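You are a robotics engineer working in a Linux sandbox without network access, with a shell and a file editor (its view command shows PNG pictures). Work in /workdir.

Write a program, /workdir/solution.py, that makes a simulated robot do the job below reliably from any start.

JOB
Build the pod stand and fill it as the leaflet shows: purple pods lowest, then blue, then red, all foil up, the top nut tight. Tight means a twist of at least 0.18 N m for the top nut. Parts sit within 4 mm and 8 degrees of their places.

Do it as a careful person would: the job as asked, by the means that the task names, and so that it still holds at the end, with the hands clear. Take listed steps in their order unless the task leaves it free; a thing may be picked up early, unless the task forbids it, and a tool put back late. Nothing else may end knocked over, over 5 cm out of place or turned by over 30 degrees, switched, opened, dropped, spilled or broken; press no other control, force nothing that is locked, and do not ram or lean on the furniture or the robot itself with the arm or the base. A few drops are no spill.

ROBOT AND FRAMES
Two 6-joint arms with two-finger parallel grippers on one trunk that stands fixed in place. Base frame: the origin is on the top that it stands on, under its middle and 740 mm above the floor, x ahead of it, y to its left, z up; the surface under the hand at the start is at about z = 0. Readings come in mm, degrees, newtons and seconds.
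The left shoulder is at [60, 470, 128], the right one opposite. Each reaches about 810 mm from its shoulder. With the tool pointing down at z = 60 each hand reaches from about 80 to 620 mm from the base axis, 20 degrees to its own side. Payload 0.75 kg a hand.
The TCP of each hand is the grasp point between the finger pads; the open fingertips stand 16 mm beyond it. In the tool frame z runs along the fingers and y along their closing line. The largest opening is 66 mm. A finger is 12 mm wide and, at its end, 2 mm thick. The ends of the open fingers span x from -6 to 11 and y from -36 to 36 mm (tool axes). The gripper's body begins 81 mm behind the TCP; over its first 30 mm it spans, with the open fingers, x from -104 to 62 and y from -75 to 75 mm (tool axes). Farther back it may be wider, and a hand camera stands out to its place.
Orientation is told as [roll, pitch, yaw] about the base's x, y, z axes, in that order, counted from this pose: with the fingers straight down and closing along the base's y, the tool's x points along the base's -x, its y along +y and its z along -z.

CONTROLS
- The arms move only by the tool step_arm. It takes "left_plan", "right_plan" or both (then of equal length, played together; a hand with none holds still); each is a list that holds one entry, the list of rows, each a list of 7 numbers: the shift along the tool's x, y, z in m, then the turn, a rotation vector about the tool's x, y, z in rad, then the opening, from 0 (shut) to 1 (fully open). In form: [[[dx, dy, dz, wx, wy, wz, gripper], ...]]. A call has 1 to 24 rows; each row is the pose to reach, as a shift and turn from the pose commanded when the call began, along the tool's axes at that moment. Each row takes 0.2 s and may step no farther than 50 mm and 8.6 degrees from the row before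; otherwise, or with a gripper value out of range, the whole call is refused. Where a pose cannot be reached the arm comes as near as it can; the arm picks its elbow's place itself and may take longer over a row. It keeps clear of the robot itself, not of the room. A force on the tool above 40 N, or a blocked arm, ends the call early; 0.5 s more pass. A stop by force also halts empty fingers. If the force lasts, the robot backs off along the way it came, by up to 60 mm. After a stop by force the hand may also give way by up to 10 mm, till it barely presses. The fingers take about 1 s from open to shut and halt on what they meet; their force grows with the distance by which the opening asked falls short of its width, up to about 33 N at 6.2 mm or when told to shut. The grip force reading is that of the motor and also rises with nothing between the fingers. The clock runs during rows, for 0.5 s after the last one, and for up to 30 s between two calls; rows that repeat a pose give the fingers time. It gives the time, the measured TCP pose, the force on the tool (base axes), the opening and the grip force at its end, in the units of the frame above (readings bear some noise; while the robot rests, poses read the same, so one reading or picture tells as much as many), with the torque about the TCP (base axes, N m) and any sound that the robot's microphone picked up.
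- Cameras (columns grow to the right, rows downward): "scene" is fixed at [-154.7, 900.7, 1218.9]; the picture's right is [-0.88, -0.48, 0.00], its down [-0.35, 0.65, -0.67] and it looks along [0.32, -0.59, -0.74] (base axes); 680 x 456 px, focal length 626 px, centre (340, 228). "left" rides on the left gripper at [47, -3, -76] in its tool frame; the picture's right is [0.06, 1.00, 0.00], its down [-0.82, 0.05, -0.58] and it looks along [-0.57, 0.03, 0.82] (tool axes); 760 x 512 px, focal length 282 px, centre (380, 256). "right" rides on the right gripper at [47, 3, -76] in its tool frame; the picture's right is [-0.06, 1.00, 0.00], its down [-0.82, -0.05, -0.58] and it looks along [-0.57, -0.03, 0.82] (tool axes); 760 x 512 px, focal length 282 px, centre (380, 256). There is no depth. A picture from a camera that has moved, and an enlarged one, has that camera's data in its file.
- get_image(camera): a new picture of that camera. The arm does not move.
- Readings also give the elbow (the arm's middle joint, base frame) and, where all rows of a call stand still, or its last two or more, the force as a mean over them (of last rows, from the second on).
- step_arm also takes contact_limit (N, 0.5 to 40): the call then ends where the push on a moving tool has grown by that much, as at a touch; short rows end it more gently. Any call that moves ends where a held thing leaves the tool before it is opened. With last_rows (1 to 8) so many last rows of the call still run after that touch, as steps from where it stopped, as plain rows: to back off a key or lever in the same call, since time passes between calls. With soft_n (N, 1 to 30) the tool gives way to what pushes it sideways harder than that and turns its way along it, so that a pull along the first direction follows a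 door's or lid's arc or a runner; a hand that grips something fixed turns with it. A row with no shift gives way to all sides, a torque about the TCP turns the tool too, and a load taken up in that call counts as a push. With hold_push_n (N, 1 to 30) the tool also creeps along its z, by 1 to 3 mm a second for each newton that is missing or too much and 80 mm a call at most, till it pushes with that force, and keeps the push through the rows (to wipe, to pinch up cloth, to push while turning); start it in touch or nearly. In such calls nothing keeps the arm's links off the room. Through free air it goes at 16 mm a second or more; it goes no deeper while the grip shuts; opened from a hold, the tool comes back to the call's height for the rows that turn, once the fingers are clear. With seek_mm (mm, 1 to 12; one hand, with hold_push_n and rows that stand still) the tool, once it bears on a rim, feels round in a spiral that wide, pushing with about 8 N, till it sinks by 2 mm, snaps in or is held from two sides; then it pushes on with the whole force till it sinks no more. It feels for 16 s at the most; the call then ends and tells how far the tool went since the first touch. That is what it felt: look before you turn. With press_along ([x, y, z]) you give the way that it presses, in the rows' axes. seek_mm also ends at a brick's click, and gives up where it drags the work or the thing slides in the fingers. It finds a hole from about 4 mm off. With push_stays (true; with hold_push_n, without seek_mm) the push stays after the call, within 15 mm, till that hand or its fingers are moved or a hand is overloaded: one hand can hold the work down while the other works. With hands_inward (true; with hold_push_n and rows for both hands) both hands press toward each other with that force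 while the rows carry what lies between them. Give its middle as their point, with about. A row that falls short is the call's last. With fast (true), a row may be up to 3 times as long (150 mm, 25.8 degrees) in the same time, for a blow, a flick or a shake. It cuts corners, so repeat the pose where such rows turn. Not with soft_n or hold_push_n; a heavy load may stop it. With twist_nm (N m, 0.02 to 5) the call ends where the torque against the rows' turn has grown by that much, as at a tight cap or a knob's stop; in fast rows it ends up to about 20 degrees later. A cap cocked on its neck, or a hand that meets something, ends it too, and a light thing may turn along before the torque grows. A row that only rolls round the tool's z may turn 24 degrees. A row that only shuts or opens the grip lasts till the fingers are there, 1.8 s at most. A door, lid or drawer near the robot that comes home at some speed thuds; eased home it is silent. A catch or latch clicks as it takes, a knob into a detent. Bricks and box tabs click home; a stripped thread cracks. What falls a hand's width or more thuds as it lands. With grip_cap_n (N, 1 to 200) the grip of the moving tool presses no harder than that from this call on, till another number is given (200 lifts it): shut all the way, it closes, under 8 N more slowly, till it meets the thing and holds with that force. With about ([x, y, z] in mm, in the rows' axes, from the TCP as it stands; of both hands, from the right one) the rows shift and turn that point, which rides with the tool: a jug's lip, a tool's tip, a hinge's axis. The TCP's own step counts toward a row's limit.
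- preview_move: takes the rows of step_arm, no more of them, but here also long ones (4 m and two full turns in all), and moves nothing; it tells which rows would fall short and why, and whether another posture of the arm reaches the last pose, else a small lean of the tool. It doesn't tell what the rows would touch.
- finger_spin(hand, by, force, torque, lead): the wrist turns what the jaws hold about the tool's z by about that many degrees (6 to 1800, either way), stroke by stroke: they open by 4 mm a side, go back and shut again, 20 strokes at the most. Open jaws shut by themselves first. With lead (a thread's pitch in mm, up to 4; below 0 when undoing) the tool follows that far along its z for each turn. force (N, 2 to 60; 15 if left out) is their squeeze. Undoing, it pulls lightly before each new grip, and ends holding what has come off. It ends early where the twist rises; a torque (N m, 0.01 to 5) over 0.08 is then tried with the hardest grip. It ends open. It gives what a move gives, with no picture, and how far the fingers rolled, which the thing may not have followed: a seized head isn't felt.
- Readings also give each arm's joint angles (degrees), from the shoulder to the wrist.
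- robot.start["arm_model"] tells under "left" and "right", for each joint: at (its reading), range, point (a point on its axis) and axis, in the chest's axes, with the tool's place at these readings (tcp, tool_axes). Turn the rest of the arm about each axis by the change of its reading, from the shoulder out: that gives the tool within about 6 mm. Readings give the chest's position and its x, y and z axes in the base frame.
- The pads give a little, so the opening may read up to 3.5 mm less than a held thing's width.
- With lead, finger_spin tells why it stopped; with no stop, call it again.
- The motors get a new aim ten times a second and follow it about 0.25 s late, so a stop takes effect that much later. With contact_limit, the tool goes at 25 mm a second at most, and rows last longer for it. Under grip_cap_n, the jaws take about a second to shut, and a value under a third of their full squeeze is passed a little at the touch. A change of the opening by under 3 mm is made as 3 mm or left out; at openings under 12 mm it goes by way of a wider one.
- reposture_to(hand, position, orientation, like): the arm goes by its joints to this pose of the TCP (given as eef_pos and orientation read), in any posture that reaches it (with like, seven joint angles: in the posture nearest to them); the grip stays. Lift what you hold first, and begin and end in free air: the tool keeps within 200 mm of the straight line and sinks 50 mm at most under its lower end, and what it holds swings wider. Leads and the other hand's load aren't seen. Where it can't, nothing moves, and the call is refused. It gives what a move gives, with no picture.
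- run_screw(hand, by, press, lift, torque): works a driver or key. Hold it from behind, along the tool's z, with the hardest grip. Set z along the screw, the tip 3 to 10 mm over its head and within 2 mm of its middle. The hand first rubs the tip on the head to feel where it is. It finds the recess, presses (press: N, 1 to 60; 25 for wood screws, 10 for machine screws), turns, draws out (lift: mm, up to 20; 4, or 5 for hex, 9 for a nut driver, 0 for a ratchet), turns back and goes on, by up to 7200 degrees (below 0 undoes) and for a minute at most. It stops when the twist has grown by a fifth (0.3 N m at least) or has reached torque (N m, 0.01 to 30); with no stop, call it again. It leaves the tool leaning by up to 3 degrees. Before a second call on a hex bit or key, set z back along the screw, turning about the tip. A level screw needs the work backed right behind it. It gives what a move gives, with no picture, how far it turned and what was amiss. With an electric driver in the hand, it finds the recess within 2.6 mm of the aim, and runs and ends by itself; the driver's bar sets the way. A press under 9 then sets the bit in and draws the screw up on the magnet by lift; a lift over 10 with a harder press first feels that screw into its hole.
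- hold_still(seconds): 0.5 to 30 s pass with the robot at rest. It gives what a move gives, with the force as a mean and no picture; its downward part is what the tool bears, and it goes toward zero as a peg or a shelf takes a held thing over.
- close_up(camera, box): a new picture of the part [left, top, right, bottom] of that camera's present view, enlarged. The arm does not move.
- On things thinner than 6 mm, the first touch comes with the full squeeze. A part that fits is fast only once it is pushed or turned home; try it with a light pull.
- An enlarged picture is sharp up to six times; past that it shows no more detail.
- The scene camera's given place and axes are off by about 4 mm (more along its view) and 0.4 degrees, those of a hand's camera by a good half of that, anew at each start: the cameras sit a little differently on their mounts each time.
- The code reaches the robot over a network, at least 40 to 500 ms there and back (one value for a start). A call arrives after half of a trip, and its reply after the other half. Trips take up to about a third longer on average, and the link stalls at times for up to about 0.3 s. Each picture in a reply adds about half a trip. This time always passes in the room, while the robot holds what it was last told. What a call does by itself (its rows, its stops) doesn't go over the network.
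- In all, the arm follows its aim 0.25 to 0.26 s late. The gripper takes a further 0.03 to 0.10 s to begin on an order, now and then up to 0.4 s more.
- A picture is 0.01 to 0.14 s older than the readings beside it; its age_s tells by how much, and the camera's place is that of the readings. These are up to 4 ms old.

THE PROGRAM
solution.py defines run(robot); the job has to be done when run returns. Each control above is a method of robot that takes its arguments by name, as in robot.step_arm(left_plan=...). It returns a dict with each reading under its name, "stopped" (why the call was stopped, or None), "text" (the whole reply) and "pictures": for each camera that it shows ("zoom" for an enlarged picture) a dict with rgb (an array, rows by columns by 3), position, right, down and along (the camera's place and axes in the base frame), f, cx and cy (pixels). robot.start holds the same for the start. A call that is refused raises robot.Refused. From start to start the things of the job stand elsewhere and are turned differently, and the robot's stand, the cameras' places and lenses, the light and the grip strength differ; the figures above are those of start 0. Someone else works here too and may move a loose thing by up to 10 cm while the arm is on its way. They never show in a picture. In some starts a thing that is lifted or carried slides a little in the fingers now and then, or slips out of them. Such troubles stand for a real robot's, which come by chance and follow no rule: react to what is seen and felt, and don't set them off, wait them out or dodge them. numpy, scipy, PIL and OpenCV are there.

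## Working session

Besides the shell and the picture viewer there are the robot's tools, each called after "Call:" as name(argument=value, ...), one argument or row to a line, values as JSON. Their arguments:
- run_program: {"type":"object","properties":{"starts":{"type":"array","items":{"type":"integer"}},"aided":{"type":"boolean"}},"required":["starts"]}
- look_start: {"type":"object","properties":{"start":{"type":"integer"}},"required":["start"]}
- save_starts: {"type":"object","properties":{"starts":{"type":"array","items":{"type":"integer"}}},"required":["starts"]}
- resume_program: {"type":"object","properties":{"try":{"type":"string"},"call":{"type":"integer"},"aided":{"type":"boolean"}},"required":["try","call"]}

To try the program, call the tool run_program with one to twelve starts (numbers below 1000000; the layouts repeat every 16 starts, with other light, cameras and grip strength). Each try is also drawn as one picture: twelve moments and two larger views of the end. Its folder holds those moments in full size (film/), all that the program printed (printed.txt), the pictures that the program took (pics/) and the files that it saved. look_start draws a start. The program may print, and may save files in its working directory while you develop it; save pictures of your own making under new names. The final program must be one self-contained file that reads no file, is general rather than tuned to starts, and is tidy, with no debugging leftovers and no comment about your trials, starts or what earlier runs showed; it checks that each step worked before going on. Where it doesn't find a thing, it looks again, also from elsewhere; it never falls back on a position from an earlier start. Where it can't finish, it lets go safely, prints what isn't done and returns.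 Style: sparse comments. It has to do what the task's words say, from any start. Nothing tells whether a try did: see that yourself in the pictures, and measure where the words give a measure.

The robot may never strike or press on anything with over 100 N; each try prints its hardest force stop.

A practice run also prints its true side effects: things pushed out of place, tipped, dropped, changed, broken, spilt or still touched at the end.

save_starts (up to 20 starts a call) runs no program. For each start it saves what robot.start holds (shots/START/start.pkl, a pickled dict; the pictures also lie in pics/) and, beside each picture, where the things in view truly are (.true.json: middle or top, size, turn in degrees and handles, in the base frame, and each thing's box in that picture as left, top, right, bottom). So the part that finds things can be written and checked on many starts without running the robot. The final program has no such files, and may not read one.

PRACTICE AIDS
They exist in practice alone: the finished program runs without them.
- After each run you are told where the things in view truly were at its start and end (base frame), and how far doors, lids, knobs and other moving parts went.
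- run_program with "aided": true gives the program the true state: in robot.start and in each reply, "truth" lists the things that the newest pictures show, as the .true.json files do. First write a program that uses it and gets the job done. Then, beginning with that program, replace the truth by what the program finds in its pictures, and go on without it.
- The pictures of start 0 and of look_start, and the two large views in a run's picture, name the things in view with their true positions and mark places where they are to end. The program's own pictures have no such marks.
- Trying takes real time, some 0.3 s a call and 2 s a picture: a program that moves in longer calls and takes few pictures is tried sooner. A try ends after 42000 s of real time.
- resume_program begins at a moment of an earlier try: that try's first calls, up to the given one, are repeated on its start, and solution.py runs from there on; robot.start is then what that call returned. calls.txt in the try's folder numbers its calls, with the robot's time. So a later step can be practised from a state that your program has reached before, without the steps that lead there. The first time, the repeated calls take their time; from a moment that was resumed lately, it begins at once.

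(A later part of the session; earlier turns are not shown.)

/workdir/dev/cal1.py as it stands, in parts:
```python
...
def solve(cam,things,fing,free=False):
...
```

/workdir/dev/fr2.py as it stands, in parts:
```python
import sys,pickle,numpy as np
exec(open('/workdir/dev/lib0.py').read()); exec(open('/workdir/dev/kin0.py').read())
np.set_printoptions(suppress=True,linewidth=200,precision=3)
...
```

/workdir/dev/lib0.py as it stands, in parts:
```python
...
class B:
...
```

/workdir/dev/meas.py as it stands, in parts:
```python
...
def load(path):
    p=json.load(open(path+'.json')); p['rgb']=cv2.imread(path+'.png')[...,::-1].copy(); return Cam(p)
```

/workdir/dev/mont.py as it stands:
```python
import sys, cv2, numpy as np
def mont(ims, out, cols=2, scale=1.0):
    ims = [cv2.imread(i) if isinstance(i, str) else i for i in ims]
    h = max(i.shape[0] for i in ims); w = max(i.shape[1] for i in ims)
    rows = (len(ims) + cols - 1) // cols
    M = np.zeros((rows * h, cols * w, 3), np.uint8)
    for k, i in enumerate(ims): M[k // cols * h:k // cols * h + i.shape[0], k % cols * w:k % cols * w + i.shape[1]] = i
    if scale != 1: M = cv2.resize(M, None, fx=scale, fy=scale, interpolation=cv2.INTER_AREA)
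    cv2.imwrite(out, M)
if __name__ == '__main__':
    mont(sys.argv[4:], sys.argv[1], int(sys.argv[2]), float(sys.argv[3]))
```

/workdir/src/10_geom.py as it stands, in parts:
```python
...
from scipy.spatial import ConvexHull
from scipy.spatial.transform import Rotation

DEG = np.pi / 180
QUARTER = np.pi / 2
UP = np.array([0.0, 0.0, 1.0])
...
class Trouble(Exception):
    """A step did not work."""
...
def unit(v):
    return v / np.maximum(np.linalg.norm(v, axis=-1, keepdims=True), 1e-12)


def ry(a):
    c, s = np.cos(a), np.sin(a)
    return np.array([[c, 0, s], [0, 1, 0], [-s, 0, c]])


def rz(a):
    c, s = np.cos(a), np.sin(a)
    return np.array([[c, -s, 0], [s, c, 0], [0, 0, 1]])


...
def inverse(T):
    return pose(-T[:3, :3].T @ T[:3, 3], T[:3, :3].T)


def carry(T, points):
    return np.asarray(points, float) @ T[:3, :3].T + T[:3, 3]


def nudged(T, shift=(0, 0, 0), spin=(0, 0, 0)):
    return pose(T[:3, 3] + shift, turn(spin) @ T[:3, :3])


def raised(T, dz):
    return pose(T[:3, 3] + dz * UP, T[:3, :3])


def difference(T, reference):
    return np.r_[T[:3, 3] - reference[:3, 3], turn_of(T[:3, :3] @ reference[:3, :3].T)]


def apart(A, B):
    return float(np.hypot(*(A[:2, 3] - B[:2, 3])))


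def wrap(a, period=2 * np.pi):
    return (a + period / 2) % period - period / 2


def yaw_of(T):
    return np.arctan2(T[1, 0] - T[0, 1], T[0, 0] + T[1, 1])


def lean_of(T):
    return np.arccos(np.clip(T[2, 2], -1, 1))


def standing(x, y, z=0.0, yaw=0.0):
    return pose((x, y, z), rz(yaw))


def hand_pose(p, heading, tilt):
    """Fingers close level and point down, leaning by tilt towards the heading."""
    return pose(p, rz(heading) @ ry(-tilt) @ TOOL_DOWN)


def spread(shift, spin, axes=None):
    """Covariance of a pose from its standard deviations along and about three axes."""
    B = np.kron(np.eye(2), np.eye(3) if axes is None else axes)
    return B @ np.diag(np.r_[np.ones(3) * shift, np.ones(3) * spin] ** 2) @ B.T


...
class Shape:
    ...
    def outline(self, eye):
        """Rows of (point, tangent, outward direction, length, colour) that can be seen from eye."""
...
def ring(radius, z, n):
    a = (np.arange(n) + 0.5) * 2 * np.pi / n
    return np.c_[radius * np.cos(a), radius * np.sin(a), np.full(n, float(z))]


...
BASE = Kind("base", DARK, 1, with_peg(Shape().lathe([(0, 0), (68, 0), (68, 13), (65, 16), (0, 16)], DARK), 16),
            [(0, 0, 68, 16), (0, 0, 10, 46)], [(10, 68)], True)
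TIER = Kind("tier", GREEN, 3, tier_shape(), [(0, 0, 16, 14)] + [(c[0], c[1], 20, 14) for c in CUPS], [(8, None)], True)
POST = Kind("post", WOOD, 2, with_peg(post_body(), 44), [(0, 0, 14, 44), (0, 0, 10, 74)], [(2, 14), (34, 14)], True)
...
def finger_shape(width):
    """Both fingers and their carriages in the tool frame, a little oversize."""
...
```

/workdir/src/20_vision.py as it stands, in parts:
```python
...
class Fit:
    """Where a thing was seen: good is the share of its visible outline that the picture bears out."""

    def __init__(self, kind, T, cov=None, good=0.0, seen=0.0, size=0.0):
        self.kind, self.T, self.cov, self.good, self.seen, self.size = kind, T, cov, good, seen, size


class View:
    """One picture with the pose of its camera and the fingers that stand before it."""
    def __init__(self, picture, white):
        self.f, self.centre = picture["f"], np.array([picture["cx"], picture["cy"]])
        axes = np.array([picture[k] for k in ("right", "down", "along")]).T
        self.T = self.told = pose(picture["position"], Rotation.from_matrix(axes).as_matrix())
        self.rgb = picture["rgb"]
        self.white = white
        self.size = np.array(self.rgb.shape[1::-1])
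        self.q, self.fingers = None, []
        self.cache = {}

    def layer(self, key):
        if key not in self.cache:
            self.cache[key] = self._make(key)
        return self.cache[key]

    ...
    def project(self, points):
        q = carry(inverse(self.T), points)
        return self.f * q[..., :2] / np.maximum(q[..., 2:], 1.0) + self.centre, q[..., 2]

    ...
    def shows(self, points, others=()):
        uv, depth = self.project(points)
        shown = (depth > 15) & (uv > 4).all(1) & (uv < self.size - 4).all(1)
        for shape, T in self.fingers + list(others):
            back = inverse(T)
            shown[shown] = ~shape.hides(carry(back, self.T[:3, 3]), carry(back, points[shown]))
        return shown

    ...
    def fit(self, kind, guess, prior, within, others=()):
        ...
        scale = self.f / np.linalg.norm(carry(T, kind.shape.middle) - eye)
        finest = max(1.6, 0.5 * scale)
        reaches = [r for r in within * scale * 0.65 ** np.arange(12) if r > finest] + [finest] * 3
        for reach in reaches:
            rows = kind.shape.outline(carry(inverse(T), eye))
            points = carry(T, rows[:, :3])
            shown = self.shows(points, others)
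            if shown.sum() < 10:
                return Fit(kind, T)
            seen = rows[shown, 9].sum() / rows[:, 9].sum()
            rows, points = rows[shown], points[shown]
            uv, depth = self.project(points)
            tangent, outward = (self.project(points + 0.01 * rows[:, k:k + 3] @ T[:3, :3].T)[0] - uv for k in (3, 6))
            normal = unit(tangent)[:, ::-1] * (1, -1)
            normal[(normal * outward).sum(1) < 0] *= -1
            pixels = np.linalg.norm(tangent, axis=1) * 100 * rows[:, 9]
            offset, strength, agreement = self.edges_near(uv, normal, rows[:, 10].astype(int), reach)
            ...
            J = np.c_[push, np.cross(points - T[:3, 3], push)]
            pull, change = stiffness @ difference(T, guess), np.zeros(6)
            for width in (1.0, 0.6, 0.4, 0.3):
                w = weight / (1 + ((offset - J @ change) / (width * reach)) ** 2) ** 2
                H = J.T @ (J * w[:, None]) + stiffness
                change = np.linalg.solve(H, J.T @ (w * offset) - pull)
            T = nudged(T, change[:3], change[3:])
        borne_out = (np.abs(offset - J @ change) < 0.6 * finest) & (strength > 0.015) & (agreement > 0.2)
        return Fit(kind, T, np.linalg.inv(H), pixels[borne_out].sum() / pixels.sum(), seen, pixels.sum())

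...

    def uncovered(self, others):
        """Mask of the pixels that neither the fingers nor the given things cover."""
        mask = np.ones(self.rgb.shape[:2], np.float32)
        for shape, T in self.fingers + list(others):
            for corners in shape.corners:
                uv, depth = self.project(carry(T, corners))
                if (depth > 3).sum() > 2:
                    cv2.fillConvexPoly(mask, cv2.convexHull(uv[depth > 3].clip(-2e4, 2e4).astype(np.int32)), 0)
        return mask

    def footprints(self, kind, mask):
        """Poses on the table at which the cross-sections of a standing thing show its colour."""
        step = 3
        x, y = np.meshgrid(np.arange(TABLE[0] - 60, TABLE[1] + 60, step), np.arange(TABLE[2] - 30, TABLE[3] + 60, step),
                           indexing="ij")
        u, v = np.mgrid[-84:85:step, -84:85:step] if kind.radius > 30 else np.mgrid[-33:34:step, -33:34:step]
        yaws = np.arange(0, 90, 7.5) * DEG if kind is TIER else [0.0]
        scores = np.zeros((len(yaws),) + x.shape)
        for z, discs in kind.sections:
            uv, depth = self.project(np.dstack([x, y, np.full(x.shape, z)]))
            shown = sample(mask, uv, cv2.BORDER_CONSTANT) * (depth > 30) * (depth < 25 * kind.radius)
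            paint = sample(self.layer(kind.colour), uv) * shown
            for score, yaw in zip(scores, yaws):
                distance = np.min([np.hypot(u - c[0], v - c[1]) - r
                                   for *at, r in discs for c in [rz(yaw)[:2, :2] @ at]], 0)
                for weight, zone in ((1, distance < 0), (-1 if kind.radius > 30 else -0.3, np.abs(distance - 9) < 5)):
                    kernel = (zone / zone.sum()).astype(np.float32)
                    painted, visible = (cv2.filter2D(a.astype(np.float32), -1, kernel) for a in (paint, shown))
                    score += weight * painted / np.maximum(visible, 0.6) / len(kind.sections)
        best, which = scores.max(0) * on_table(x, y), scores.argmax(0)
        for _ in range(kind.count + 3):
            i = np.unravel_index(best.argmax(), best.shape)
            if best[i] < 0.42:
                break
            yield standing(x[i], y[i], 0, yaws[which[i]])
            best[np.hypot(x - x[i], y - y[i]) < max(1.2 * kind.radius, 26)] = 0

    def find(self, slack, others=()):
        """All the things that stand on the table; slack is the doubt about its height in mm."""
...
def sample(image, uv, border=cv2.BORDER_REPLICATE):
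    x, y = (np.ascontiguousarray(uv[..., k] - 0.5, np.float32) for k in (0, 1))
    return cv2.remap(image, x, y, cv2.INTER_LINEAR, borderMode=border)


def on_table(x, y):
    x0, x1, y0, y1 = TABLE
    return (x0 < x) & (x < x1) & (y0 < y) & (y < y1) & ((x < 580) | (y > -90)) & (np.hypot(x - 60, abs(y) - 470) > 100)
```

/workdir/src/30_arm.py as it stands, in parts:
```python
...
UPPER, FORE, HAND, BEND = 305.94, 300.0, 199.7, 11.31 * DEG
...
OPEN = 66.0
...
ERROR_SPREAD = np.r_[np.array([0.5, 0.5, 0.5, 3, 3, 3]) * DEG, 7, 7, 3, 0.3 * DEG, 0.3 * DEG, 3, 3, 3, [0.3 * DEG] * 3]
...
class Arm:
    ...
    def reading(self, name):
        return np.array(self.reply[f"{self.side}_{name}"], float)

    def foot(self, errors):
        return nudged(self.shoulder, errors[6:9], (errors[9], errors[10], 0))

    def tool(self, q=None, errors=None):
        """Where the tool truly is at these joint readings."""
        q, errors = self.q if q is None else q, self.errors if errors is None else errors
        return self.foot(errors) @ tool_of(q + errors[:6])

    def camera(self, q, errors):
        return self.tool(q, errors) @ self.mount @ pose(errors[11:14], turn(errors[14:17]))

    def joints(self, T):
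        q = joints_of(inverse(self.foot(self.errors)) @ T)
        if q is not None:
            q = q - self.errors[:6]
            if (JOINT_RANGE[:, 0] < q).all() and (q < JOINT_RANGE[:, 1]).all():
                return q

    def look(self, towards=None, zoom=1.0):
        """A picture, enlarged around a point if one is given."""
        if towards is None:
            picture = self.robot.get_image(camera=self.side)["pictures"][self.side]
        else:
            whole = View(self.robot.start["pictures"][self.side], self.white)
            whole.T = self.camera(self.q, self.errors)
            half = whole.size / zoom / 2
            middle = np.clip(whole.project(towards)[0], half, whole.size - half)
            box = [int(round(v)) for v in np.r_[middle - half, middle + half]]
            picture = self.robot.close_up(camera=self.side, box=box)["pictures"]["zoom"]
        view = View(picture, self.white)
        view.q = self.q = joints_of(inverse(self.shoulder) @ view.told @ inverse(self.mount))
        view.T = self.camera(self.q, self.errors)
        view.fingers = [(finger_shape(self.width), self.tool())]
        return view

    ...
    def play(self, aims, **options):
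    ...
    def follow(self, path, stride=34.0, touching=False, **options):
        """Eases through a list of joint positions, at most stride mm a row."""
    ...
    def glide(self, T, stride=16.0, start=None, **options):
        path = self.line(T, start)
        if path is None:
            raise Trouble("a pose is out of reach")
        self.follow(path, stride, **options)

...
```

View /tmp/a.png

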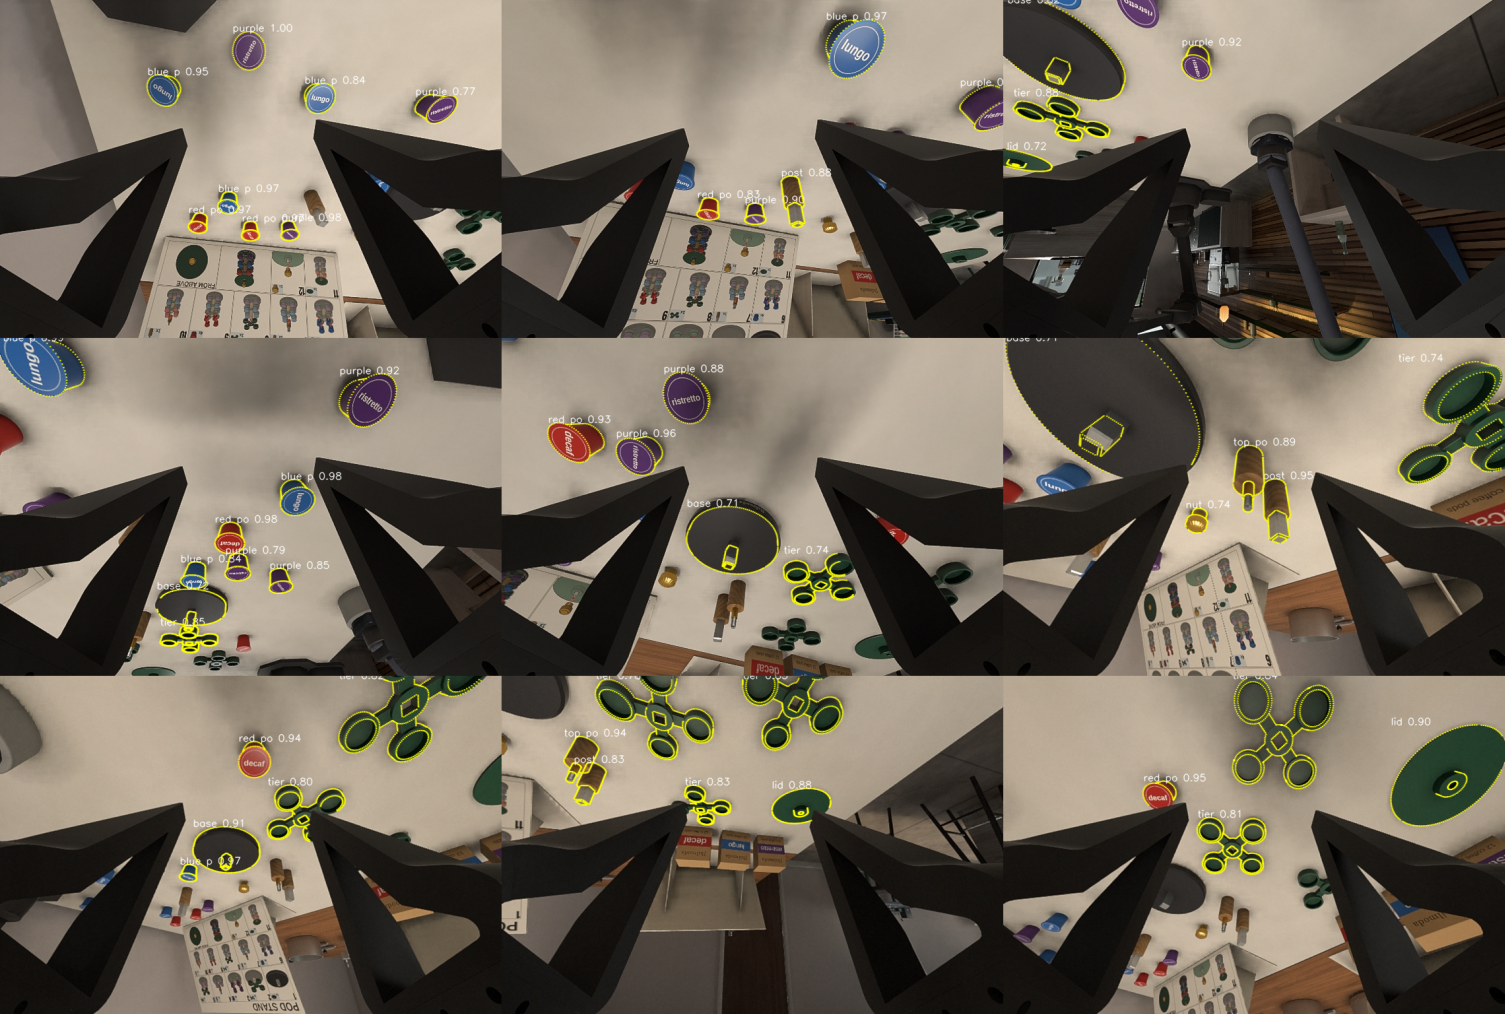

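```bash
cd /workdir && sed -i 's/(depth > 30) \* (depth < 25 \* kind.radius)/(depth > 30) * (depth < 480)/' src/20_vision.py && cat > src/40_world.py <<'EOF'


# ---------------------------------------------------------------- calibration

def group_sightings(views, within):
    """Sorts the fits of all views into things; returns the things and rows of (view, thing, fit)."""
    things, rows = [], []
    for k, fit in sorted(((k, fit) for k, view in enumerate(views) for fit in view.fits), key=lambda row: -row[1].size):
        seen = views[k].T @ inverse(fit.eye) @ fit.T
        alike = [(apart(seen, thing.T), i) for i, thing in enumerate(things)
                 if thing.kind.colour == fit.kind.colour and abs(thing.kind.height - fit.kind.height) < 5]
        distance, i = min(alike, default=(np.inf, 0))
        if distance > within:
            i = len(things)
            things.append(Thing(fit.kind, level(seen), fit.size))
        if things[i].kind is fit.kind:
            rows.append((k, i, fit))
    return things, rows


def adjust(arms, views, within):
    """Finds the arms' errors and the things' places that best explain all the views together."""
    things, rows = group_sightings(views, within)
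    n = len(ERROR_SPREAD)
    jitter = np.r_[[0.4] * 3, [0.08 * DEG] * 3]
    prior = np.r_[np.tile(ERROR_SPREAD, 2), np.tile(jitter, len(views)), np.tile((300, 300, 3), len(things))]
    x = np.zeros(len(prior))
    x[:2 * n] = np.concatenate([arm.errors for arm in arms])
    first_thing = 2 * n + 6 * len(views)
    for looseness in (8, 8, 4, 2, 1, 0.5, 0.3, 0.3):
        H, g, cameras = np.diag(prior ** -2), -x / prior ** 2, []
        for k, view in enumerate(views):
            own = arms.index(view.arm) * n + np.arange(n)
            shake = 2 * n + 6 * k + np.arange(6)
            C = view.arm.camera(view.q, x[own])
            rates = np.array([difference(view.arm.camera(view.q, x[own] + d), C) for d in np.eye(n) * 1e-5]).T * 1e5
            cameras.append((nudged(C, x[shake[:3]], x[shake[3:]]), np.c_[rates, np.eye(6)], np.r_[own, shake]))
        for k, i, fit in rows:
            C, rates, columns = cameras[k]
            place = first_thing + 3 * i + np.arange(3)
            seen = C @ inverse(fit.eye) @ fit.T
            T = nudged(things[i].T, (*x[place[:2]], 0), UP * x[place[2]])
            r = difference(seen, matched(fit.kind, T, seen))
            lever = np.eye(6)
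            lever[:3, 3:] = np.cross(np.eye(3), seen[:3, 3] - C[:3, 3]).T
            J = np.c_[lever @ rates, -np.eye(6)[:, [0, 1, 5]]]
            yaw_doubt = {TIER: 0.4, POST: 3, BASE: 3}.get(fit.kind, 300) * DEG
            W = np.linalg.inv(2 * fit.cov + spread(looseness, (1.5 * DEG, 1.5 * DEG, yaw_doubt + looseness * 0.3 * DEG)))
            W /= 1 + (r @ W @ r / 12) ** 2 if looseness < 8 else 1 + r @ W @ r / 60
            columns = np.r_[columns, place]
            H[np.ix_(columns, columns)] += J.T @ W @ J
            g[columns] -= J.T @ W @ r
        x += np.linalg.solve(H, g)
    for a, arm in enumerate(arms):
        arm.errors = x[a * n:(a + 1) * n]
    for view in views:
        view.T = view.arm.camera(view.q, view.arm.errors)
        view.fingers = [(finger_shape(OPEN), view.arm.tool(view.q))]
    cov = np.linalg.inv(H)
    return [cov[a * n:(a + 1) * n, a * n:(a + 1) * n] for a in range(2)]


# ---------------------------------------------------------------- the room

# tool poses (x, y, z, heading, tilt) of the right arm that show its half of the table; mirrored for the left
LOOKOUTS = [(330, -100, 200, 60, 28), (440, -110, 200, 15, 25), (390, -230, 200, -30, 8), (420, -390, 210, 5, 12),
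            (300, -250, 200, 100, 10), (250, -120, 190, 115, 22), (350, -150, 170, 50, -2), (270, -290, 215, 30, -22),
            (290, -420, 220, -20, -24)]
PARKED = (300, -400, 230, 15, -10)
FIXED = np.array([(0, 0, 55, 900)] + [(705, y, 42, 110) for y in range(110, 540, 35)], float)


def lookout(arm, x, y, z, heading, tilt):
    return arm.joints(hand_pose((x, -arm.sign * y, z), -arm.sign * heading * DEG, tilt * DEG))


def hand_balls(width):
    """Balls (x, y, z, radius) that cover the hand, in the tool frame."""
    z = np.linspace(16, -58, 9)
    across, thick = (np.interp(-z, (-16, 25, 58), v) for v in ((6, 14, 17), (2, 22, 34)))
    fingers = [np.c_[a * across, side * (width / 2 + b * thick), z, 0 * z]
               for a in (-1, 0, 1) for b in (0, 1) for side in (-1, 1)]
    body = [(x, y, -94, 13) for x in np.linspace(-91, 49, 8) for y in np.linspace(-62, 62, 7)]
    return np.vstack(fingers + [body, [(47, 0, -84, 18), (0, 0, -135, 45), (0, 0, -170, 45), (0, 0, -HAND, 40)]])


def thing_balls(kind):
    rims = [ring(r - 3, z, int(6 + r / 2)) + (x, y, 0) for x, y, r, top in kind.drums for z in (3, top - 3)]
    points = np.vstack(rims + [[(x, y, 3) for x, y in kind.drums[:, :2]], ring(kind.radius / 2, 3, 12)])
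    return np.c_[points, np.full(len(points), 3.0)]


def moved_balls(T, balls):
    return np.c_[carry(T, balls[:, :3]), balls[:, 3]]


def link_balls(arm, q):
    """Balls along the forearm and the upper arm."""
    foot, (swing, shoulder, elbow) = arm.foot(arm.errors), (q + arm.errors[:6])[:3]
    knee, bend, fore = ((rz(swing) @ ry(a))[:, 2] for a in (shoulder, shoulder + BEND, shoulder + elbow))
    points = [UPPER * bend + s * fore for s in np.linspace(FORE - 50, 0, 5)] + [s * knee for s in np.linspace(300, 0, 6)]
    return np.c_[carry(foot, points), np.full(len(points), 38.0)]


def gap_to_drums(balls, drums):
    side = np.hypot(balls[:, :1] - drums[:, 0], balls[:, 1:2] - drums[:, 1]) - drums[:, 2]
    above = balls[:, 2:3] - drums[:, 3]
    outside = np.hypot(np.maximum(side, 0), np.maximum(above, 0))
    return (outside + np.minimum(np.maximum(side, above), 0) - balls[:, 3:]).min(initial=np.inf)


def gap_to_balls(balls, others):
    return (cdist(balls[:, :3], others[:, :3]) - balls[:, 3:] - others[:, 3]).min()


def gap_to_room(balls):
    x, y, z, r = balls.T
    leaflet = np.maximum.reduce([0.9 * (568 - x) + 0.42 * z, y + 45, z - 290])
    return min((np.minimum(leaflet, y + 606) - r).min(), gap_to_drums(balls, FIXED))


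class Thing:
    def __init__(self, kind, T, size=0.0):
        self.kind, self.T, self.size = kind, T, size

    def drums(self):
        if lean_of(self.T) < 20 * DEG:
            drums = self.kind.drums
            return np.c_[carry(self.T, drums[:, :3] * (1, 1, 0))[:, :2], drums[:, 2], drums[:, 3] + self.T[2, 3]]
        balls = moved_balls(self.T, thing_balls(self.kind))
        return np.c_[balls[:, :2], np.full(len(balls), 6), balls[:, 2] + 3]


def level(T, z=0.0):
    return standing(T[0, 3], T[1, 3], z, yaw_of(T))


def matched(kind, T, like):
    """Of the poses that look the same as T, the one nearest to like."""
    yaw = yaw_of(inverse(T) @ like)
    return T @ standing(0, 0, 0, yaw - wrap(yaw, QUARTER) if kind.square else yaw)


def outlines(things):
    return [(thing.kind.shape, thing.T) for thing in things]


class Bench:
    """The two arms and what is known of the things on the table."""

    def __init__(self, robot):
        self.robot = robot
        self.arms = [Arm(robot, "left"), Arm(robot, "right")]
        self.loose, self.built = [], []

    def other(self, arm):
        return self.arms[arm is self.arms[0]]

    def room(self, arm, width=None, without=(), load=None, floor=0.0, other_at=None):
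        """A function that tells how far the arm keeps from everything at given joint positions."""
        own = hand_balls(max(arm.width, arm.opening) if width is None else width)
        if load:
            own = np.vstack([own, moved_balls(load[1], thing_balls(load[0]))])
        drums = np.vstack([np.zeros((0, 4))] + [t.drums() for t in self.loose + self.built if t not in without])
        other = self.other(arm)
        other_at = other.q if other_at is None else other_at
        partner = np.vstack([link_balls(other, other_at), moved_balls(other.tool(other_at), hand_balls(OPEN))[::3]])
        feet = np.array([(*a.shoulder[:2, 3], r, top) for a in self.arms for r, top in ((105, 25), (70, 165))])

        def clearance(q):
            hand, links = moved_balls(arm.tool(q), own), link_balls(arm, q)
            both = np.vstack([hand, links[:5]])
            solid = hand if floor else hand[hand[:, 3] > 5]
            return min(gap_to_drums(both, drums), gap_to_room(both), gap_to_drums(hand, feet),
                       gap_to_balls(both, partner) - 20, gap_to_balls(hand, links[6:]),
                       (solid[:, 2] - solid[:, 3]).min() - floor, 3 * (links[5, 1] + 566) if arm.sign < 0 else np.inf)
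        return clearance

    def route(self, arm, goal):
        """Joint positions that lead to the goal well clear of everything."""
        clearance = self.room(arm, load=arm.held and (arm.held.kind, arm.grasp), floor=28)
        ends = [(arm.tool(q)[:3, 3], clearance(q) - 2) for q in (arm.q, goal)]

        def spare(a, b):
            n = 3 + int((np.abs(b - a) / (1.5, 1.5, 1.5, 5, 4, 6)).max() / DEG)
            for q in np.linspace(a, b, n)[1:-1]:
                p = arm.tool(q)[:3, 3]
                yield clearance(q) - min(25, *(gap + 0.25 * np.linalg.norm(p - end) for end, gap in ends))

        def above(q, dz):
            T = raised(arm.tool(q), dz)
            inward = unit((arm.shoulder - T)[:3, 3] * (1, 1, 0))
            options = (arm.joints(nudged(T, inward * d)) for d in (0, 30, 60, 100))
            return next((option for option in options if option is not None), q)

        def ways():
            yield [goal]
            for dz in (40, 80, 130, 180):
                start, middle, end = (above(q, dz) for q in (arm.q, (arm.q + goal) / 2, goal))
                yield from ([middle, goal], [start, goal], [end, goal], [start, end, goal])
            for spot in [PARKED] + LOOKOUTS:
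                via = above(lookout(arm, *spot), 30)
                yield from ([via, goal], [above(arm.q, 70), via, above(goal, 70), goal])

        for way in ways():
            if all(gap >= 0 for a, b in zip([arm.q] + way, way) for gap in spare(a, b)):
                return way
        raise Trouble("there is no clear way for the arm")

    def go(self, arm, goal, stride=34.0):
        for _ in range(3):
            for q in self.route(arm, goal):
                arm.follow([q], stride)
            if np.abs(arm.q - goal).max() < 2.5 * DEG:
                return
            arm.aim = None
        raise Trouble("the arm did not get where it was sent")

    def park(self, arm):
        goal = lookout(arm, *PARKED)
        if np.abs(arm.q - goal).max() > 8 * DEG:
            self.go(arm, goal)

    def survey(self):
        """Looks over the table with both hands, learning the arms' errors and where the things are."""
        views = []
        for arm in self.arms:
            self.park(self.other(arm))
            for spot in LOOKOUTS:
                self.go(arm, lookout(arm, *spot))
                views.append(arm.look())
        for slack, rounds in ((15, (50, 20)), (6, (12,))):
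            for view in views:
                view.fits = view.find(slack)
            for within in rounds:
                adjust(self.arms, views, within)
        for view in views:
            self.take_in(view, view.fits)
        return views

    def take_in(self, view, fits):
        """Brings the list of loose things up to date with what a view shows."""
        found = []
        for fit in fits:
            T = view.T @ inverse(fit.eye) @ fit.T
            if any(apart(T, thing.T) < 60 for thing in self.built[:1]):
                continue
            same = min(self.loose, key=lambda thing: apart(T, thing.T), default=None)
            if same is None or apart(T, same.T) > 22:
                same = Thing(fit.kind, level(T))
                self.loose.append(same)
            if fit.size > 0.7 * same.size or apart(T, same.T) > 8:
                same.kind, same.T, same.size = fit.kind, level(T), fit.size
            found.append(same)
        everything = self.loose + self.built
        for thing in [t for t in self.loose if t not in found]:
            if view.shows_bare(thing.kind, thing.T, outlines(t for t in everything if t is not thing)):
                self.loose.remove(thing)
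EOF
python - <<'EOF'
s=open('/workdir/src/20_vision.py').read()
s=s.replace('''    def __init__(self, kind, T, cov=None, good=0.0, seen=0.0, size=0.0):
        self.kind, self.T, self.cov, self.good, self.seen, self.size = kind, T, cov, good, seen, size
''','''    def __init__(self, kind, T, eye, cov=None, good=0.0, seen=0.0, size=0.0):
        self.kind, self.T, self.eye, self.cov = kind, T, eye, cov
        self.good, self.seen, self.size = good, seen, size
''').replace("return Fit(kind, T)","return Fit(kind, T, self.T)").replace("return Fit(kind, T, np.linalg.inv(H),","return Fit(kind, T, self.T, np.linalg.inv(H),")
s=s.replace("self.q, self.fingers = None, []","self.arm = self.q = None\n        self.fingers, self.fits = [], []")
s=s.replace('''    def uncovered(self''','''    def shows_bare(self, kind, T, others):
        """Whether the picture shows nothing of a thing where it ought to."""
        middles = kind.drums * (1, 1, 0, 0.3)
        points = carry(T, np.vstack([ring(0.7 * r, z, 8) + (x, y, 0) for (x, y, _, z), r in zip(middles, kind.drums[:, 2])]))
        shown = self.shows(points, others)
        uv, depth = self.project(points[shown])
        if shown.mean() < 0.7 or depth.max() > 480:
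            return False
        return sample(self.layer(kind.colour), uv[None]).mean() < 0.12 and np.median(sample(self.layer("hsv"), uv[None])[..., 2]) > 0.4

    def uncovered(self''')
open('/workdir/src/20_vision.py','w').write(s)
s=open('/workdir/src/30_arm.py').read()
s=s.replace("        view.q = self.q =","        view.arm = self\n        view.q = self.q =")
open('/workdir/src/30_arm.py','w').write(s)
s=open('/workdir/src/10_geom.py').read()
s=s.replace("from scipy.spatial.transform","from scipy.spatial.distance import cdist\nfrom scipy.spatial.transform")
open('/workdir/src/10_geom.py','w').write(s)
EOF
cat > dev/build.sh <<'EOF'
#!/bin/bash
# build.sh [dev files...] -> solution.py
cd /workdir; cat src/*.py "$@" > solution.py; python -m py_compile solution.py && wc -l solution.py
EOF
chmod +x dev/build.sh
cat > dev/all.py <<'EOF'
import sys,pickle,time,glob,json; sys.path.insert(0,'/workdir/dev')
from mont import mont
for f in sorted(glob.glob('/workdir/src/*.py')): exec(compile(open(f).read(),f,'exec'))
np.set_printoptions(suppress=True,precision=2,linewidth=200)
def draw(v,fits,text=True):
    im=np.ascontiguousarray(v.rgb[...,::-1])
    for f in fits:
        r=f.kind.shape.outline(carry(inverse(f.T),v.T[:3,3])); P=carry(f.T,r[:,:3]); P=P[v.shows(P)]
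        uv=v.project(P)[0]
        for p in uv-.5: cv2.circle(im,(int(p[0]*16),int(p[1]*16)),8,(0,255,255),-1,cv2.LINE_AA,4)
        if text and len(uv): cv2.putText(im,f'{f.kind.name[:6]} {getattr(f,"good",0):.2f}',tuple(int(a) for a in uv.min(0)),0,.5,(255,255,255),1,cv2.LINE_AA)
    return im
class FakeRobot:
    def __init__(s,start): s.start=start
def bench0(n=0,cls=None): return (cls or Bench)(FakeRobot(pickle.load(open(f'/workdir/shots/{n}/start.pkl','rb'))))
EOF
cat > dev/cov.py <<'EOF'
exec(open('/workdir/dev/all.py').read())
b=bench0()
x,y=np.meshgrid(np.arange(30,660,10),np.arange(-570,600,10),indexing='ij'); P=np.c_[x.ravel(),y.ravel(),np.full(x.size,15)]; cnt=np.zeros(x.size)
for arm in b.arms[::-1]: print('park',b.route(arm,lookout(arm,*PARKED)).__len__()); 
for arm in b.arms:
    o=b.other(arm); o.q=lookout(o,*PARKED)
    for s in LOOKOUTS+[PARKED]:
        q=lookout(arm,*s)
        if q is None: print('none',s); continue
        t=time.time(); w=b.route(arm,q); print(arm.side,s,np.degrees(q).round(),round(b.room(arm)(q)),len(w),round(time.time()-t,2)); arm.q=q
        v=View(b.robot.start['pictures'][arm.side],arm.white); v.T=arm.camera(q,arm.errors); v.fingers=[(finger_shape(66),arm.tool(q))]
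        if s!=PARKED: cnt+=np.all([v.shows(P+d) for d in ((18,0,0),(-18,0,0),(0,18,0),(0,-18,0))],0)&(np.linalg.norm(P-v.T[:3,3],axis=1)<450)
C=cnt.reshape(x.shape)
for i in range(C.shape[0]-1,-1,-3): print(f'{x[i,0]:4d}',''.join(str(min(9,int(c))) if on_table(x[i,0],yy) else ' ' for c,yy in zip(C[i,::-2],y[i,::-2])))
EOF
python dev/cov.py
```

```text
park 1
park 1
left (330, -100, 200, 60, 28) [-52.   2.  98.  -5.  53.  10.] 206 1 0.01
left (440, -110, 200, 15, 25) [-49.  18.  74.  15.  67. -37.] 184 1 0.01
left (390, -230, 200, -30, 8) [-40.   7.  86.   8.  83. -70.] 227 1 0.01
left (420, -390, 210, 5, 12) [-13.  -6. 101.   2.  73.  -9.] 246 1 0.01
left (300, -250, 200, 100, 10) [-37.  -9. 106.  -9.  78.  64.] 194 1 0.01
left (250, -120, 190, 115, 22) [-52.   1.  99. -21.  71.  68.] 133 1 0.01
left (350, -150, 170, 50, -2) [-48.  16.  80.   0.  86.   2.] 195 1 0.01
left (270, -290, 215, 30, -22) [-38.  -2.  97.  -3. 106.  -9.] 194 1 0.01
left (290, -420, 220, -20, -24) [ -4. -10. 106. -10. 106. -25.] 144 1 0.01
left (300, -400, 230, 15, -10) [-16. -14. 105.  -0.  99.  -1.] 180 1 0.01
right (330, -100, 200, 60, 28) [ 52.   2.  98.   5.  53. -10.] 153 1 0.01
right (440, -110, 200, 15, 25) [ 49.  18.  74. -15.  67.  37.] 175 1 0.01
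right (390, -230, 200, -30, 8) [40.  7. 86. -8. 83. 70.] 161 1 0.01
right (420, -390, 210, 5, 12) [ 13.  -6. 101.  -2.  73.   9.] 105 1 0.01
right (300, -250, 200, 100, 10) [ 37.  -9. 106.   9.  78. -64.] 104 1 0.01
right (250, -120, 190, 115, 22) [ 52.   1.  99.  21.  71. -68.] 133 1 0.01
right (350, -150, 170, 50, -2) [48. 16. 80. -0. 86. -2.] 195 1 0.01
right (270, -290, 215, 30, -22) [ 38.  -2.  97.   3. 106.   9.] 130 1 0.01
right (290, -420, 220, -20, -24) [  4. -10. 106.  10. 106.  25.] 73 1 0.01
right (300, -400, 230, 15, -10) [ 16. -14. 105.   0.  99.   1.] 94 1 0.01
 650 0000011111233343321001222224455532                         
 620 0000001134433344321112233225666653                         
 590 0011113333443355432223333565555556                         
 560 1111123333343454432355557776655668776555324445434333332111 
 530 2222213333333454444455699987776778999755444445433333332222 
 500 2222222223332345567667999998777789999976676554323332222222 
 470 2222222222232344456657999999877899999975665444323222222222 
 440 2332222222222344455577999877888877999977555444322222222223 
 410 3333222222222334455566777666766766677666555443323222222333 
 380 2222221112221222244555545656788765555555544222212222112222 
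 350 1223333222221222334444455567666676555444443322212222333332 
 320 1223333332222222233444434446666664443444433322222223333332 
 290 1122333333333322333333444545666644544433333322333333333322 
 260 1111233333332222333333444656666665644432333322223333333211 
 230 0011222223222222333344435556677665553444333322222232222211 
 200 1111122222222222333333244566766765544233333322222222222111 
 170 1111111122222223222233334466666666433333222232222222111111 
 140 111       1221122222334444433444344444332222211221       1 
 110 11         00012222222333333344333333322222221000          
  80 11         00001122222233333210233333222222110000          
  50 11         00001111132223331000013332223111110000          
```

```bash
cd /workdir && cat > dev/e6.py <<'EOF'


def run(robot):
    import pickle, time
    log = []
    get = robot.get_image
    b = Bench(robot)
    t = time.process_time()
    views = b.survey()
    out = dict(start=robot.start, views=[(v.arm.side, v.q, v.rgb) for v in views], errors=[a.errors for a in b.arms], mounts=[a.mount for a in b.arms],
               things=[(t.kind.name, t.T, t.size) for t in b.loose], steps=[], hand=[])
    print(len(b.loose), 'things', round(time.process_time() - t), 's cpu', b.arms[1].reply['time_s'])
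    L, R = b.arms
    rng = np.random.default_rng(0)
    for k in range(8):
        T = hand_pose(np.array([330, -40, 130 + 60 * (k % 2)]) + rng.uniform(-25, 25, 3), rng.uniform(30, 80) * DEG, 28 * DEG)
        b.go(R, R.joints(T)); e = [difference(T, R.tool())]
        for i in range(4):
            R.glide(T, 8.0); e.append(difference(T, R.tool()))
        for i in range(3):
            T = raised(T, -10); R.glide(T, 6.0); e.append(difference(T, R.tool()))
        out['steps'].append(e)
    b.go(L, L.joints(hand_pose((300, 190, 190), -90 * DEG, 40 * DEG)))
    for h in (-30, 15, 60, 105):
        b.go(R, R.joints(hand_pose((300, -130, 130), h * DEG, 0))); v = L.look(carry(R.tool(), (0, 0, -80)), 1.8)
        out['hand'].append((v.rgb, v.f, v.centre, v.T, R.tool(), R.q))
    pickle.dump(out, open('out.pkl', 'wb'))
EOF
dev/build.sh dev/e6.py
```

```text
981 solution.py
```

Call:
run_program(
  starts=[0,3,6],
)

```text
start 0: the program ran to its end; ended at 180 s after 113 calls; force stops 0; side effects: none; picture: runs/010_start0/film.png
truly, at the start (base frame, mm): pod tier middle [366.0, 185.0, 7.0], turned -3.0 degrees; ristretto coffee pod middle [265.0, -115.0, 14.0], turned 4.0 degrees; ristretto coffee pod middle [193.0, -80.0, 14.0], turned 123.0 degrees; ristretto coffee pod middle [479.0, -211.0, 14.0], turned -130.0 degrees; ristretto coffee pod middle [168.0, -348.0, 14.0], turned 158.0 degrees; post middle [387.0, -189.0, 37.0], turned 75.0 degrees; pod tier middle [303.0, 347.0, 7.0], turned -97.0 degrees; lungo coffee pod middle [331.0, -92.0, 14.0], turned 9.0 degrees; lungo coffee pod middle [418.0, -348.0, 14.0], turned -103.0 degrees; lungo coffee pod middle [206.0, -247.0, 14.0], turned 91.0 degrees; lungo coffee pod middle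 [229.0, -451.0, 14.0], turned -118.0 degrees; post middle [501.0, 61.0, 37.0], turned 17.0 degrees; pod tier middle [562.0, 245.0, 7.0], turned -73.0 degrees; decaf coffee pod middle [494.0, -293.0, 14.0], turned 30.0 degrees; decaf coffee pod middle [486.0, -404.0, 14.0], turned 140.0 degrees; decaf coffee pod middle [279.0, -177.0, 14.0], turned -3.0 degrees
truly, at the end (base frame, mm): pod tier middle [366.0, 185.0, 7.0], turned -3.0 degrees; ristretto coffee pod middle [265.0, -115.0, 14.0], turned 4.0 degrees; ristretto coffee pod middle [193.0, -80.0, 14.0], turned 123.0 degrees; ristretto coffee pod middle [479.0, -211.0, 14.0], turned -130.0 degrees; ristretto coffee pod middle [168.0, -348.0, 14.0], turned 158.0 degrees; post middle [387.0, -189.0, 37.0], turned 75.0 degrees; pod tier middle [303.0, 347.0, 7.0], turned -97.0 degrees; lungo coffee pod middle [331.0, -92.0, 14.0], turned 9.0 degrees; lungo coffee pod middle [418.0, -348.0, 14.0], turned -103.0 degrees; lungo coffee pod middle [206.0, -247.0, 14.0], turned 91.0 degrees; lungo coffee pod middle [229.0, -451.0, 14.0], turned -118.0 degrees; post middle [501.0, 61.0, 37.0], turned 17.0 degrees; pod tier middle [562.0, 245.0, 7.0], turned -73.0 degrees; decaf coffee pod middle [234.0, 191.0, 14.0], turned 44.0 degrees; decaf coffee pod middle [494.0, -293.0, 14.0], turned 30.0 degrees; decaf coffee pod middle [486.0, -404.0, 14.0], turned 140.0 degrees
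22 things 26 s cpu 56.8

start 3: the program ran to its end; ended at 196 s after 113 calls; force stops 0; side effects: none; picture: runs/010_start3/film.png
truly, at the start (base frame, mm): pod tier middle [130.0, 160.0, 7.0], turned 72.0 degrees; ristretto coffee pod middle [283.0, -308.0, 14.0], turned 101.0 degrees; ristretto coffee pod middle [160.0, -7.0, 14.0], turned 14.0 degrees; ristretto coffee pod middle [474.0, 67.0, 14.0], turned -130.0 degrees; ristretto coffee pod middle [201.0, -455.0, 14.0], turned -134.0 degrees; post middle [415.0, -259.0, 37.0], turned 103.0 degrees; pod tier middle [296.0, 369.0, 7.0], turned -119.0 degrees; lungo coffee pod middle [282.0, -421.0, 14.0], turned 70.0 degrees; lungo coffee pod middle [291.0, -184.0, 14.0], turned -158.0 degrees; lungo coffee pod middle [459.0, -83.0, 14.0], turned 0.0 degrees; lungo coffee pod middle [427.0, -382.0, 14.0], turned 67.0 degrees; post middle [520.0, -181.0, 37.0], turned -111.0 degrees; pod tier middle [496.0, 236.0, 7.0], turned -95.0 degrees; decaf coffee pod middle [109.0, -113.0, 14.0], turned -73.0 degrees; decaf coffee pod middle [111.0, -233.0, 14.0], turned -71.0 degrees; decaf coffee pod middle [176.0, -127.0, 14.0], turned -7.0 degrees
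truly, at the end (base frame, mm): pod tier middle [130.0, 160.0, 7.0], turned 72.0 degrees; ristretto coffee pod middle [283.0, -308.0, 14.0], turned 101.0 degrees; ristretto coffee pod middle [160.0, -7.0, 14.0], turned 14.0 degrees; ristretto coffee pod middle [474.0, 67.0, 14.0], turned -130.0 degrees; ristretto coffee pod middle [201.0, -455.0, 14.0], turned -134.0 degrees; post middle [415.0, -259.0, 37.0], turned 103.0 degrees; pod tier middle [296.0, 369.0, 7.0], turned -119.0 degrees; lungo coffee pod middle [282.0, -421.0, 14.0], turned 70.0 degrees; lungo coffee pod middle [291.0, -184.0, 14.0], turned -158.0 degrees; lungo coffee pod middle [459.0, -83.0, 14.0], turned 0.0 degrees; lungo coffee pod middle [427.0, -382.0, 14.0], turned 67.0 degrees; post middle [520.0, -181.0, 37.0], turned -111.0 degrees; pod tier middle [496.0, 236.0, 7.0], turned -95.0 degrees; decaf coffee pod middle [109.0, -113.0, 14.0], turned -73.0 degrees; decaf coffee pod middle [111.0, -233.0, 14.0], turned -71.0 degrees; decaf coffee pod middle [176.0, -127.0, 14.0], turned -7.0 degrees
21 things 26 s cpu 62.9

start 6: the program ran to its end; ended at 184 s after 114 calls; force stops 0; side effects: none; picture: runs/010_start6/film.png
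truly, at the start (base frame, mm): pod tier middle [362.0, 221.0, 7.0], turned -11.0 degrees; ristretto coffee pod middle [340.0, -343.0, 14.0], turned -1.0 degrees; ristretto coffee pod middle [220.0, -86.0, 14.0], turned 32.0 degrees; ristretto coffee pod middle [472.0, -281.0, 14.0], turned -149.0 degrees; ristretto coffee pod middle [352.0, -158.0, 14.0], turned -125.0 degrees; post middle [510.0, 24.0, 37.0], turned 100.0 degrees; pod tier middle [294.0, 412.0, 7.0], turned 87.0 degrees; lungo coffee pod middle [276.0, -177.0, 14.0], turned -139.0 degrees; lungo coffee pod middle [345.0, -487.0, 14.0], turned -170.0 degrees; lungo coffee pod middle [280.0, -334.0, 14.0], turned -175.0 degrees; lungo coffee pod middle [477.0, -378.0, 14.0], turned -159.0 degrees; post middle [525.0, -151.0, 37.0], turned 21.0 degrees; pod tier middle [562.0, 190.0, 7.0], turned 87.0 degrees; decaf coffee pod middle [456.0, -34.0, 14.0], turned -2.0 degrees; decaf coffee pod middle [94.0, -265.0, 14.0], turned 154.0 degrees; decaf coffee pod middle [400.0, -356.0, 14.0], turned 104.0 degrees
truly, at the end (base frame, mm): pod tier middle [362.0, 221.0, 7.0], turned -11.0 degrees; ristretto coffee pod middle [340.0, -343.0, 14.0], turned -1.0 degrees; ristretto coffee pod middle [220.0, -86.0, 14.0], turned 32.0 degrees; ristretto coffee pod middle [472.0, -281.0, 14.0], turned -149.0 degrees; ristretto coffee pod middle [352.0, -158.0, 14.0], turned -125.0 degrees; post middle [510.0, 24.0, 37.0], turned 100.0 degrees; pod tier middle [294.0, 412.0, 7.0], turned 87.0 degrees; lungo coffee pod middle [276.0, -177.0, 14.0], turned -139.0 degrees; lungo coffee pod middle [345.0, -487.0, 14.0], turned -170.0 degrees; lungo coffee pod middle [280.0, -334.0, 14.0], turned -175.0 degrees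; lungo coffee pod middle [477.0, -378.0, 14.0], turned -159.0 degrees; post middle [525.0, -151.0, 37.0], turned 21.0 degrees; pod tier middle [562.0, 190.0, 7.0], turned 87.0 degrees; decaf coffee pod middle [456.0, -34.0, 14.0], turned -2.0 degrees; decaf coffee pod middle [94.0, -265.0, 14.0], turned 154.0 degrees; decaf coffee pod middle [400.0, -356.0, 14.0], turned 104.0 degrees
21 things 27 s cpu 57.5
```

```bash
cd /workdir && cat > dev/a6.py <<'EOF'
exec(open('/workdir/dev/all.py').read())
def truth(n):
    T={}
    for f in glob.glob(f'/workdir/shots/{n%16}/pics/*.true.json'):
        for k in json.load(open(f))['things']: T[tuple(k['centre'])]=k
    return list(T.values())
def rigid(A,B):
    a,b=A.mean(0),B.mean(0); u,_,v=np.linalg.svd((B-b).T@(A-a)); R=u@v; return (A-a)@R.T+b, np.degrees(np.arctan2(R[1,0],R[0,0])), b-a
def check(things,n):
    P=np.array([t[1][:2,3] for t in things]); tr=truth(n); Q=np.array([k['centre'][:2] for k in tr]); i=cdist(Q,P).argmin(1)
    A,rot,sh=rigid(P[i],Q); e=np.linalg.norm(A-Q,axis=1)
    print('  n',len(P),'shift',sh,'rot',round(rot,2),'err',np.sort(e).round(1)[::-1][:8],'yaw',[round(wrap(np.degrees(yaw_of(things[j][1]))+rot-k['yaw'],90),1) for j,k in zip(i,tr) if 'coffee' not in k['name']])
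    print('  rest',[(t[0],int(t[1][0,3]),int(t[1][1,3]),int(np.degrees(wrap(yaw_of(t[1]),QUARTER))),int(t[2])) for j,t in enumerate(things) if j not in i])
if __name__=='__main__':
  for n in (0,3,6):
    o=pickle.load(open(f'runs/010_start{n}/out.pkl','rb')); print(n); check(o['things'],n)
    for e in o['errors']: print('  ',np.degrees(e[:6]),e[6:9],np.degrees(e[9:11]),e[11:14],np.degrees(e[14:]))
    S=np.array(o['steps']); print('  pos err per step\n',np.linalg.norm(S[:,:,:3],axis=2).round(1).T,'\n rot',np.degrees(np.linalg.norm(S[:,:,3:],axis=2)).mean(0))
EOF
python dev/a6.py
```

```text
0
  n 22 shift [ 6.15 -0.79] rot -0.01 err [2.3 2.3 2.  1.7 1.5 1.4 1.3 1.3] yaw [np.float64(0.0), np.float64(-1.8), np.float64(0.5), np.float64(-0.4), np.float64(-0.2)]
  rest [('top post', 444, 71, 0, 296), ('base', 338, 21, 0, 651), ('lid', 503, 475, 0, 419), ('red pod', 227, 192, 0, 214), ('nut', 464, -47, 0, 60), ('nut', 450, -65, 0, 225)]
   [-0.26  0.27 -0.05  0.78  1.39  1.11] [-2.09  2.38  1.1 ] [-0.02 -0.13] [ 1.87 -2.72  2.1 ] [-0.06 -0.08 -0.06]
   [ 0.06  0.12 -0.11  0.49  2.66 -3.14] [ 2.07 -2.38  1.59] [0.22 0.17] [0.9  1.37 4.58] [-0.01  0.1   0.03]
  pos err per step
 [[2.1 0.9 1.9 1.4 1.2 1.5 1.4 1.8]
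 [1.3 1.  1.1 0.9 0.6 1.  0.9 0.5]
 [0.7 1.2 1.6 1.  1.5 0.2 0.4 1.6]
 [1.1 0.7 1.7 1.  0.7 1.  0.2 0.2]
 [0.7 0.8 0.8 1.2 0.4 1.9 0.9 1.7]
 [1.9 1.1 2.  2.7 1.4 0.8 2.4 1.1]
 [1.5 1.8 0.9 1.  2.  1.  1.8 1.8]
 [1.3 0.9 1.3 2.1 0.4 1.6 1.2 0.7]] 
 rot [0.32 0.27 0.29 0.25 0.29 0.29 0.28 0.26]
3
  n 21 shift [5.76 1.31] rot 0.05 err [3.5 3.2 2.6 2.2 2.  1.8 1.8 1.7] yaw [np.float64(-0.2), np.float64(-0.1), np.float64(-0.1), np.float64(1.7), np.float64(0.1)]
  rest [('base', 340, 19, 1, 595), ('top post', 219, 21, 0, 217), ('nut', 474, -252, 0, 165), ('lid', 506, 454, 0, 437), ('red pod', 377, -467, 0, 134)]
   [ 0.15  0.27 -0.19 -0.81  2.43  0.8 ] [2.49 3.52 1.24] [-0.12 -0.09] [ 0.94 -1.45  5.83] [ 0.28 -0.04 -0.02]
   [ 0.05  0.14  0.16 -0.12  0.47 -1.04] [-2.5  -3.52  3.22] [0.2  0.07] [ 0.7   0.93 -2.48] [-0.14 -0.05 -0.06]
  pos err per step
 [[2.8 2.6 0.4 4.  2.4 5.9 0.6 2.1]
 [1.7 3.5 4.5 1.1 2.  0.2 1.2 0.8]
 [0.8 2.6 1.1 1.9 0.5 1.1 0.9 1.1]
 [1.1 1.7 1.2 0.4 0.8 0.6 0.9 0.7]
 [1.5 0.3 1.1 1.1 0.8 1.2 2.3 1.3]
 [3.6 2.  2.9 3.6 0.4 3.6 1.4 1.9]
 [1.9 0.7 1.3 2.3 0.9 1.  1.9 1.6]
 [1.7 2.3 0.8 0.7 0.8 1.3 0.8 0.8]] 
 rot [0.4  0.25 0.23 0.22 0.26 0.31 0.26 0.4 ]
6
  n 21 shift [-5.38 -0.29] rot -0.1 err [6.7 4.1 4.  3.4 2.6 2.5 2.  1.9] yaw [np.float64(0.4), np.float64(-0.6), np.float64(0.1), np.float64(-1.7), np.float64(0.2)]
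  rest [('red pod', 192, -245, 0, 204), ('top post', 364, -86, 0, 204), ('base', 349, 20, -4, 640), ('nut', 460, -165, 0, 139), ('lid', 534, 382, 0, 461)]
   [-0.42 -0.08  0.02  1.25 -2.05 -1.96] [-3.34  1.86 -0.69] [-0.17  0.18] [ 2.09 -1.58 -2.73] [0.17 0.07 0.01]
   [ 0.18  0.26 -0.49 -0.14  0.14 -2.82] [ 3.33 -1.84  2.64] [0.24 0.31] [-2.52  4.02  0.08] [0.12 0.03 0.01]
  pos err per step
 [[1.3 2.4 1.4 2.1 3.  2.5 1.9 2.2]
 [1.4 0.9 1.1 1.  1.8 2.9 1.2 1.2]
 [2.  1.9 1.8 0.6 2.9 0.3 0.9 1.2]
 [0.8 1.  1.4 1.4 1.8 0.9 1.2 1.8]
 [1.7 0.9 0.5 1.  1.6 0.9 0.4 0.9]
 [3.3 2.3 1.2 1.5 1.7 1.1 1.2 1.7]
 [2.3 2.8 1.5 0.8 2.9 0.9 1.2 1.5]
 [1.8 1.9 1.4 1.7 0.7 2.2 0.7 2.1]] 
 rot [0.31 0.25 0.33 0.28 0.28 0.3  0.29 0.29]
```

```bash
cd /workdir && cat > dev/e7.py <<'EOF'


def run(robot):
    import pickle
    b = Bench(robot); L, R = b.arms; out = []
    b.park(L)
    T = hand_pose((330, -40, 150), 55 * DEG, 28 * DEG)
    b.go(R, R.joints(T))
    for sg, n, st, rows in ((1, 1, 2, 3), (1, 30, .02, 1), (-1, 34, .06, 1), (1, 24, .15, 1), (-1, 24, .15, 3)):
        for k in range(n):
            a = R.aim + sg * st * DEG
            R.play(list(np.linspace(R.aim, a, rows + 1)[1:])); out.append((R.aim, R.q, R.reading('joint angles')))
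    pickle.dump(out, open('out.pkl', 'wb'))
EOF
dev/build.sh dev/e7.py
cat > dev/a6b.py <<'EOF'
exec(open('/workdir/dev/all.py').read())
o=pickle.load(open(f'runs/010_start0/out.pkl','rb')); ims=[]
for rgb,f,c,C,T,q in o['hand']:
    im=np.ascontiguousarray((255*(rgb[...,::-1]/255.)**.55).astype(np.uint8)); v=View(o['start']['pictures']['left'],1); v.T=C; v.f=f; v.centre=c
    B=moved_balls(T,hand_balls(66)); uv,d=v.project(B[:,:3])
    for p,dd,r in zip(uv,d,B[:,3]): cv2.circle(im,(int(p[0]),int(p[1])),1 if r<15 else int(r*f/dd),(0,255,255) if r else (0,0,255),1)
    ims.append(im[::-1,::-1])
mont(ims,'/tmp/a.png',2,.9)
EOF
rm /tmp/a.png; python dev/a6b.py
```

```text
967 solution.py
```

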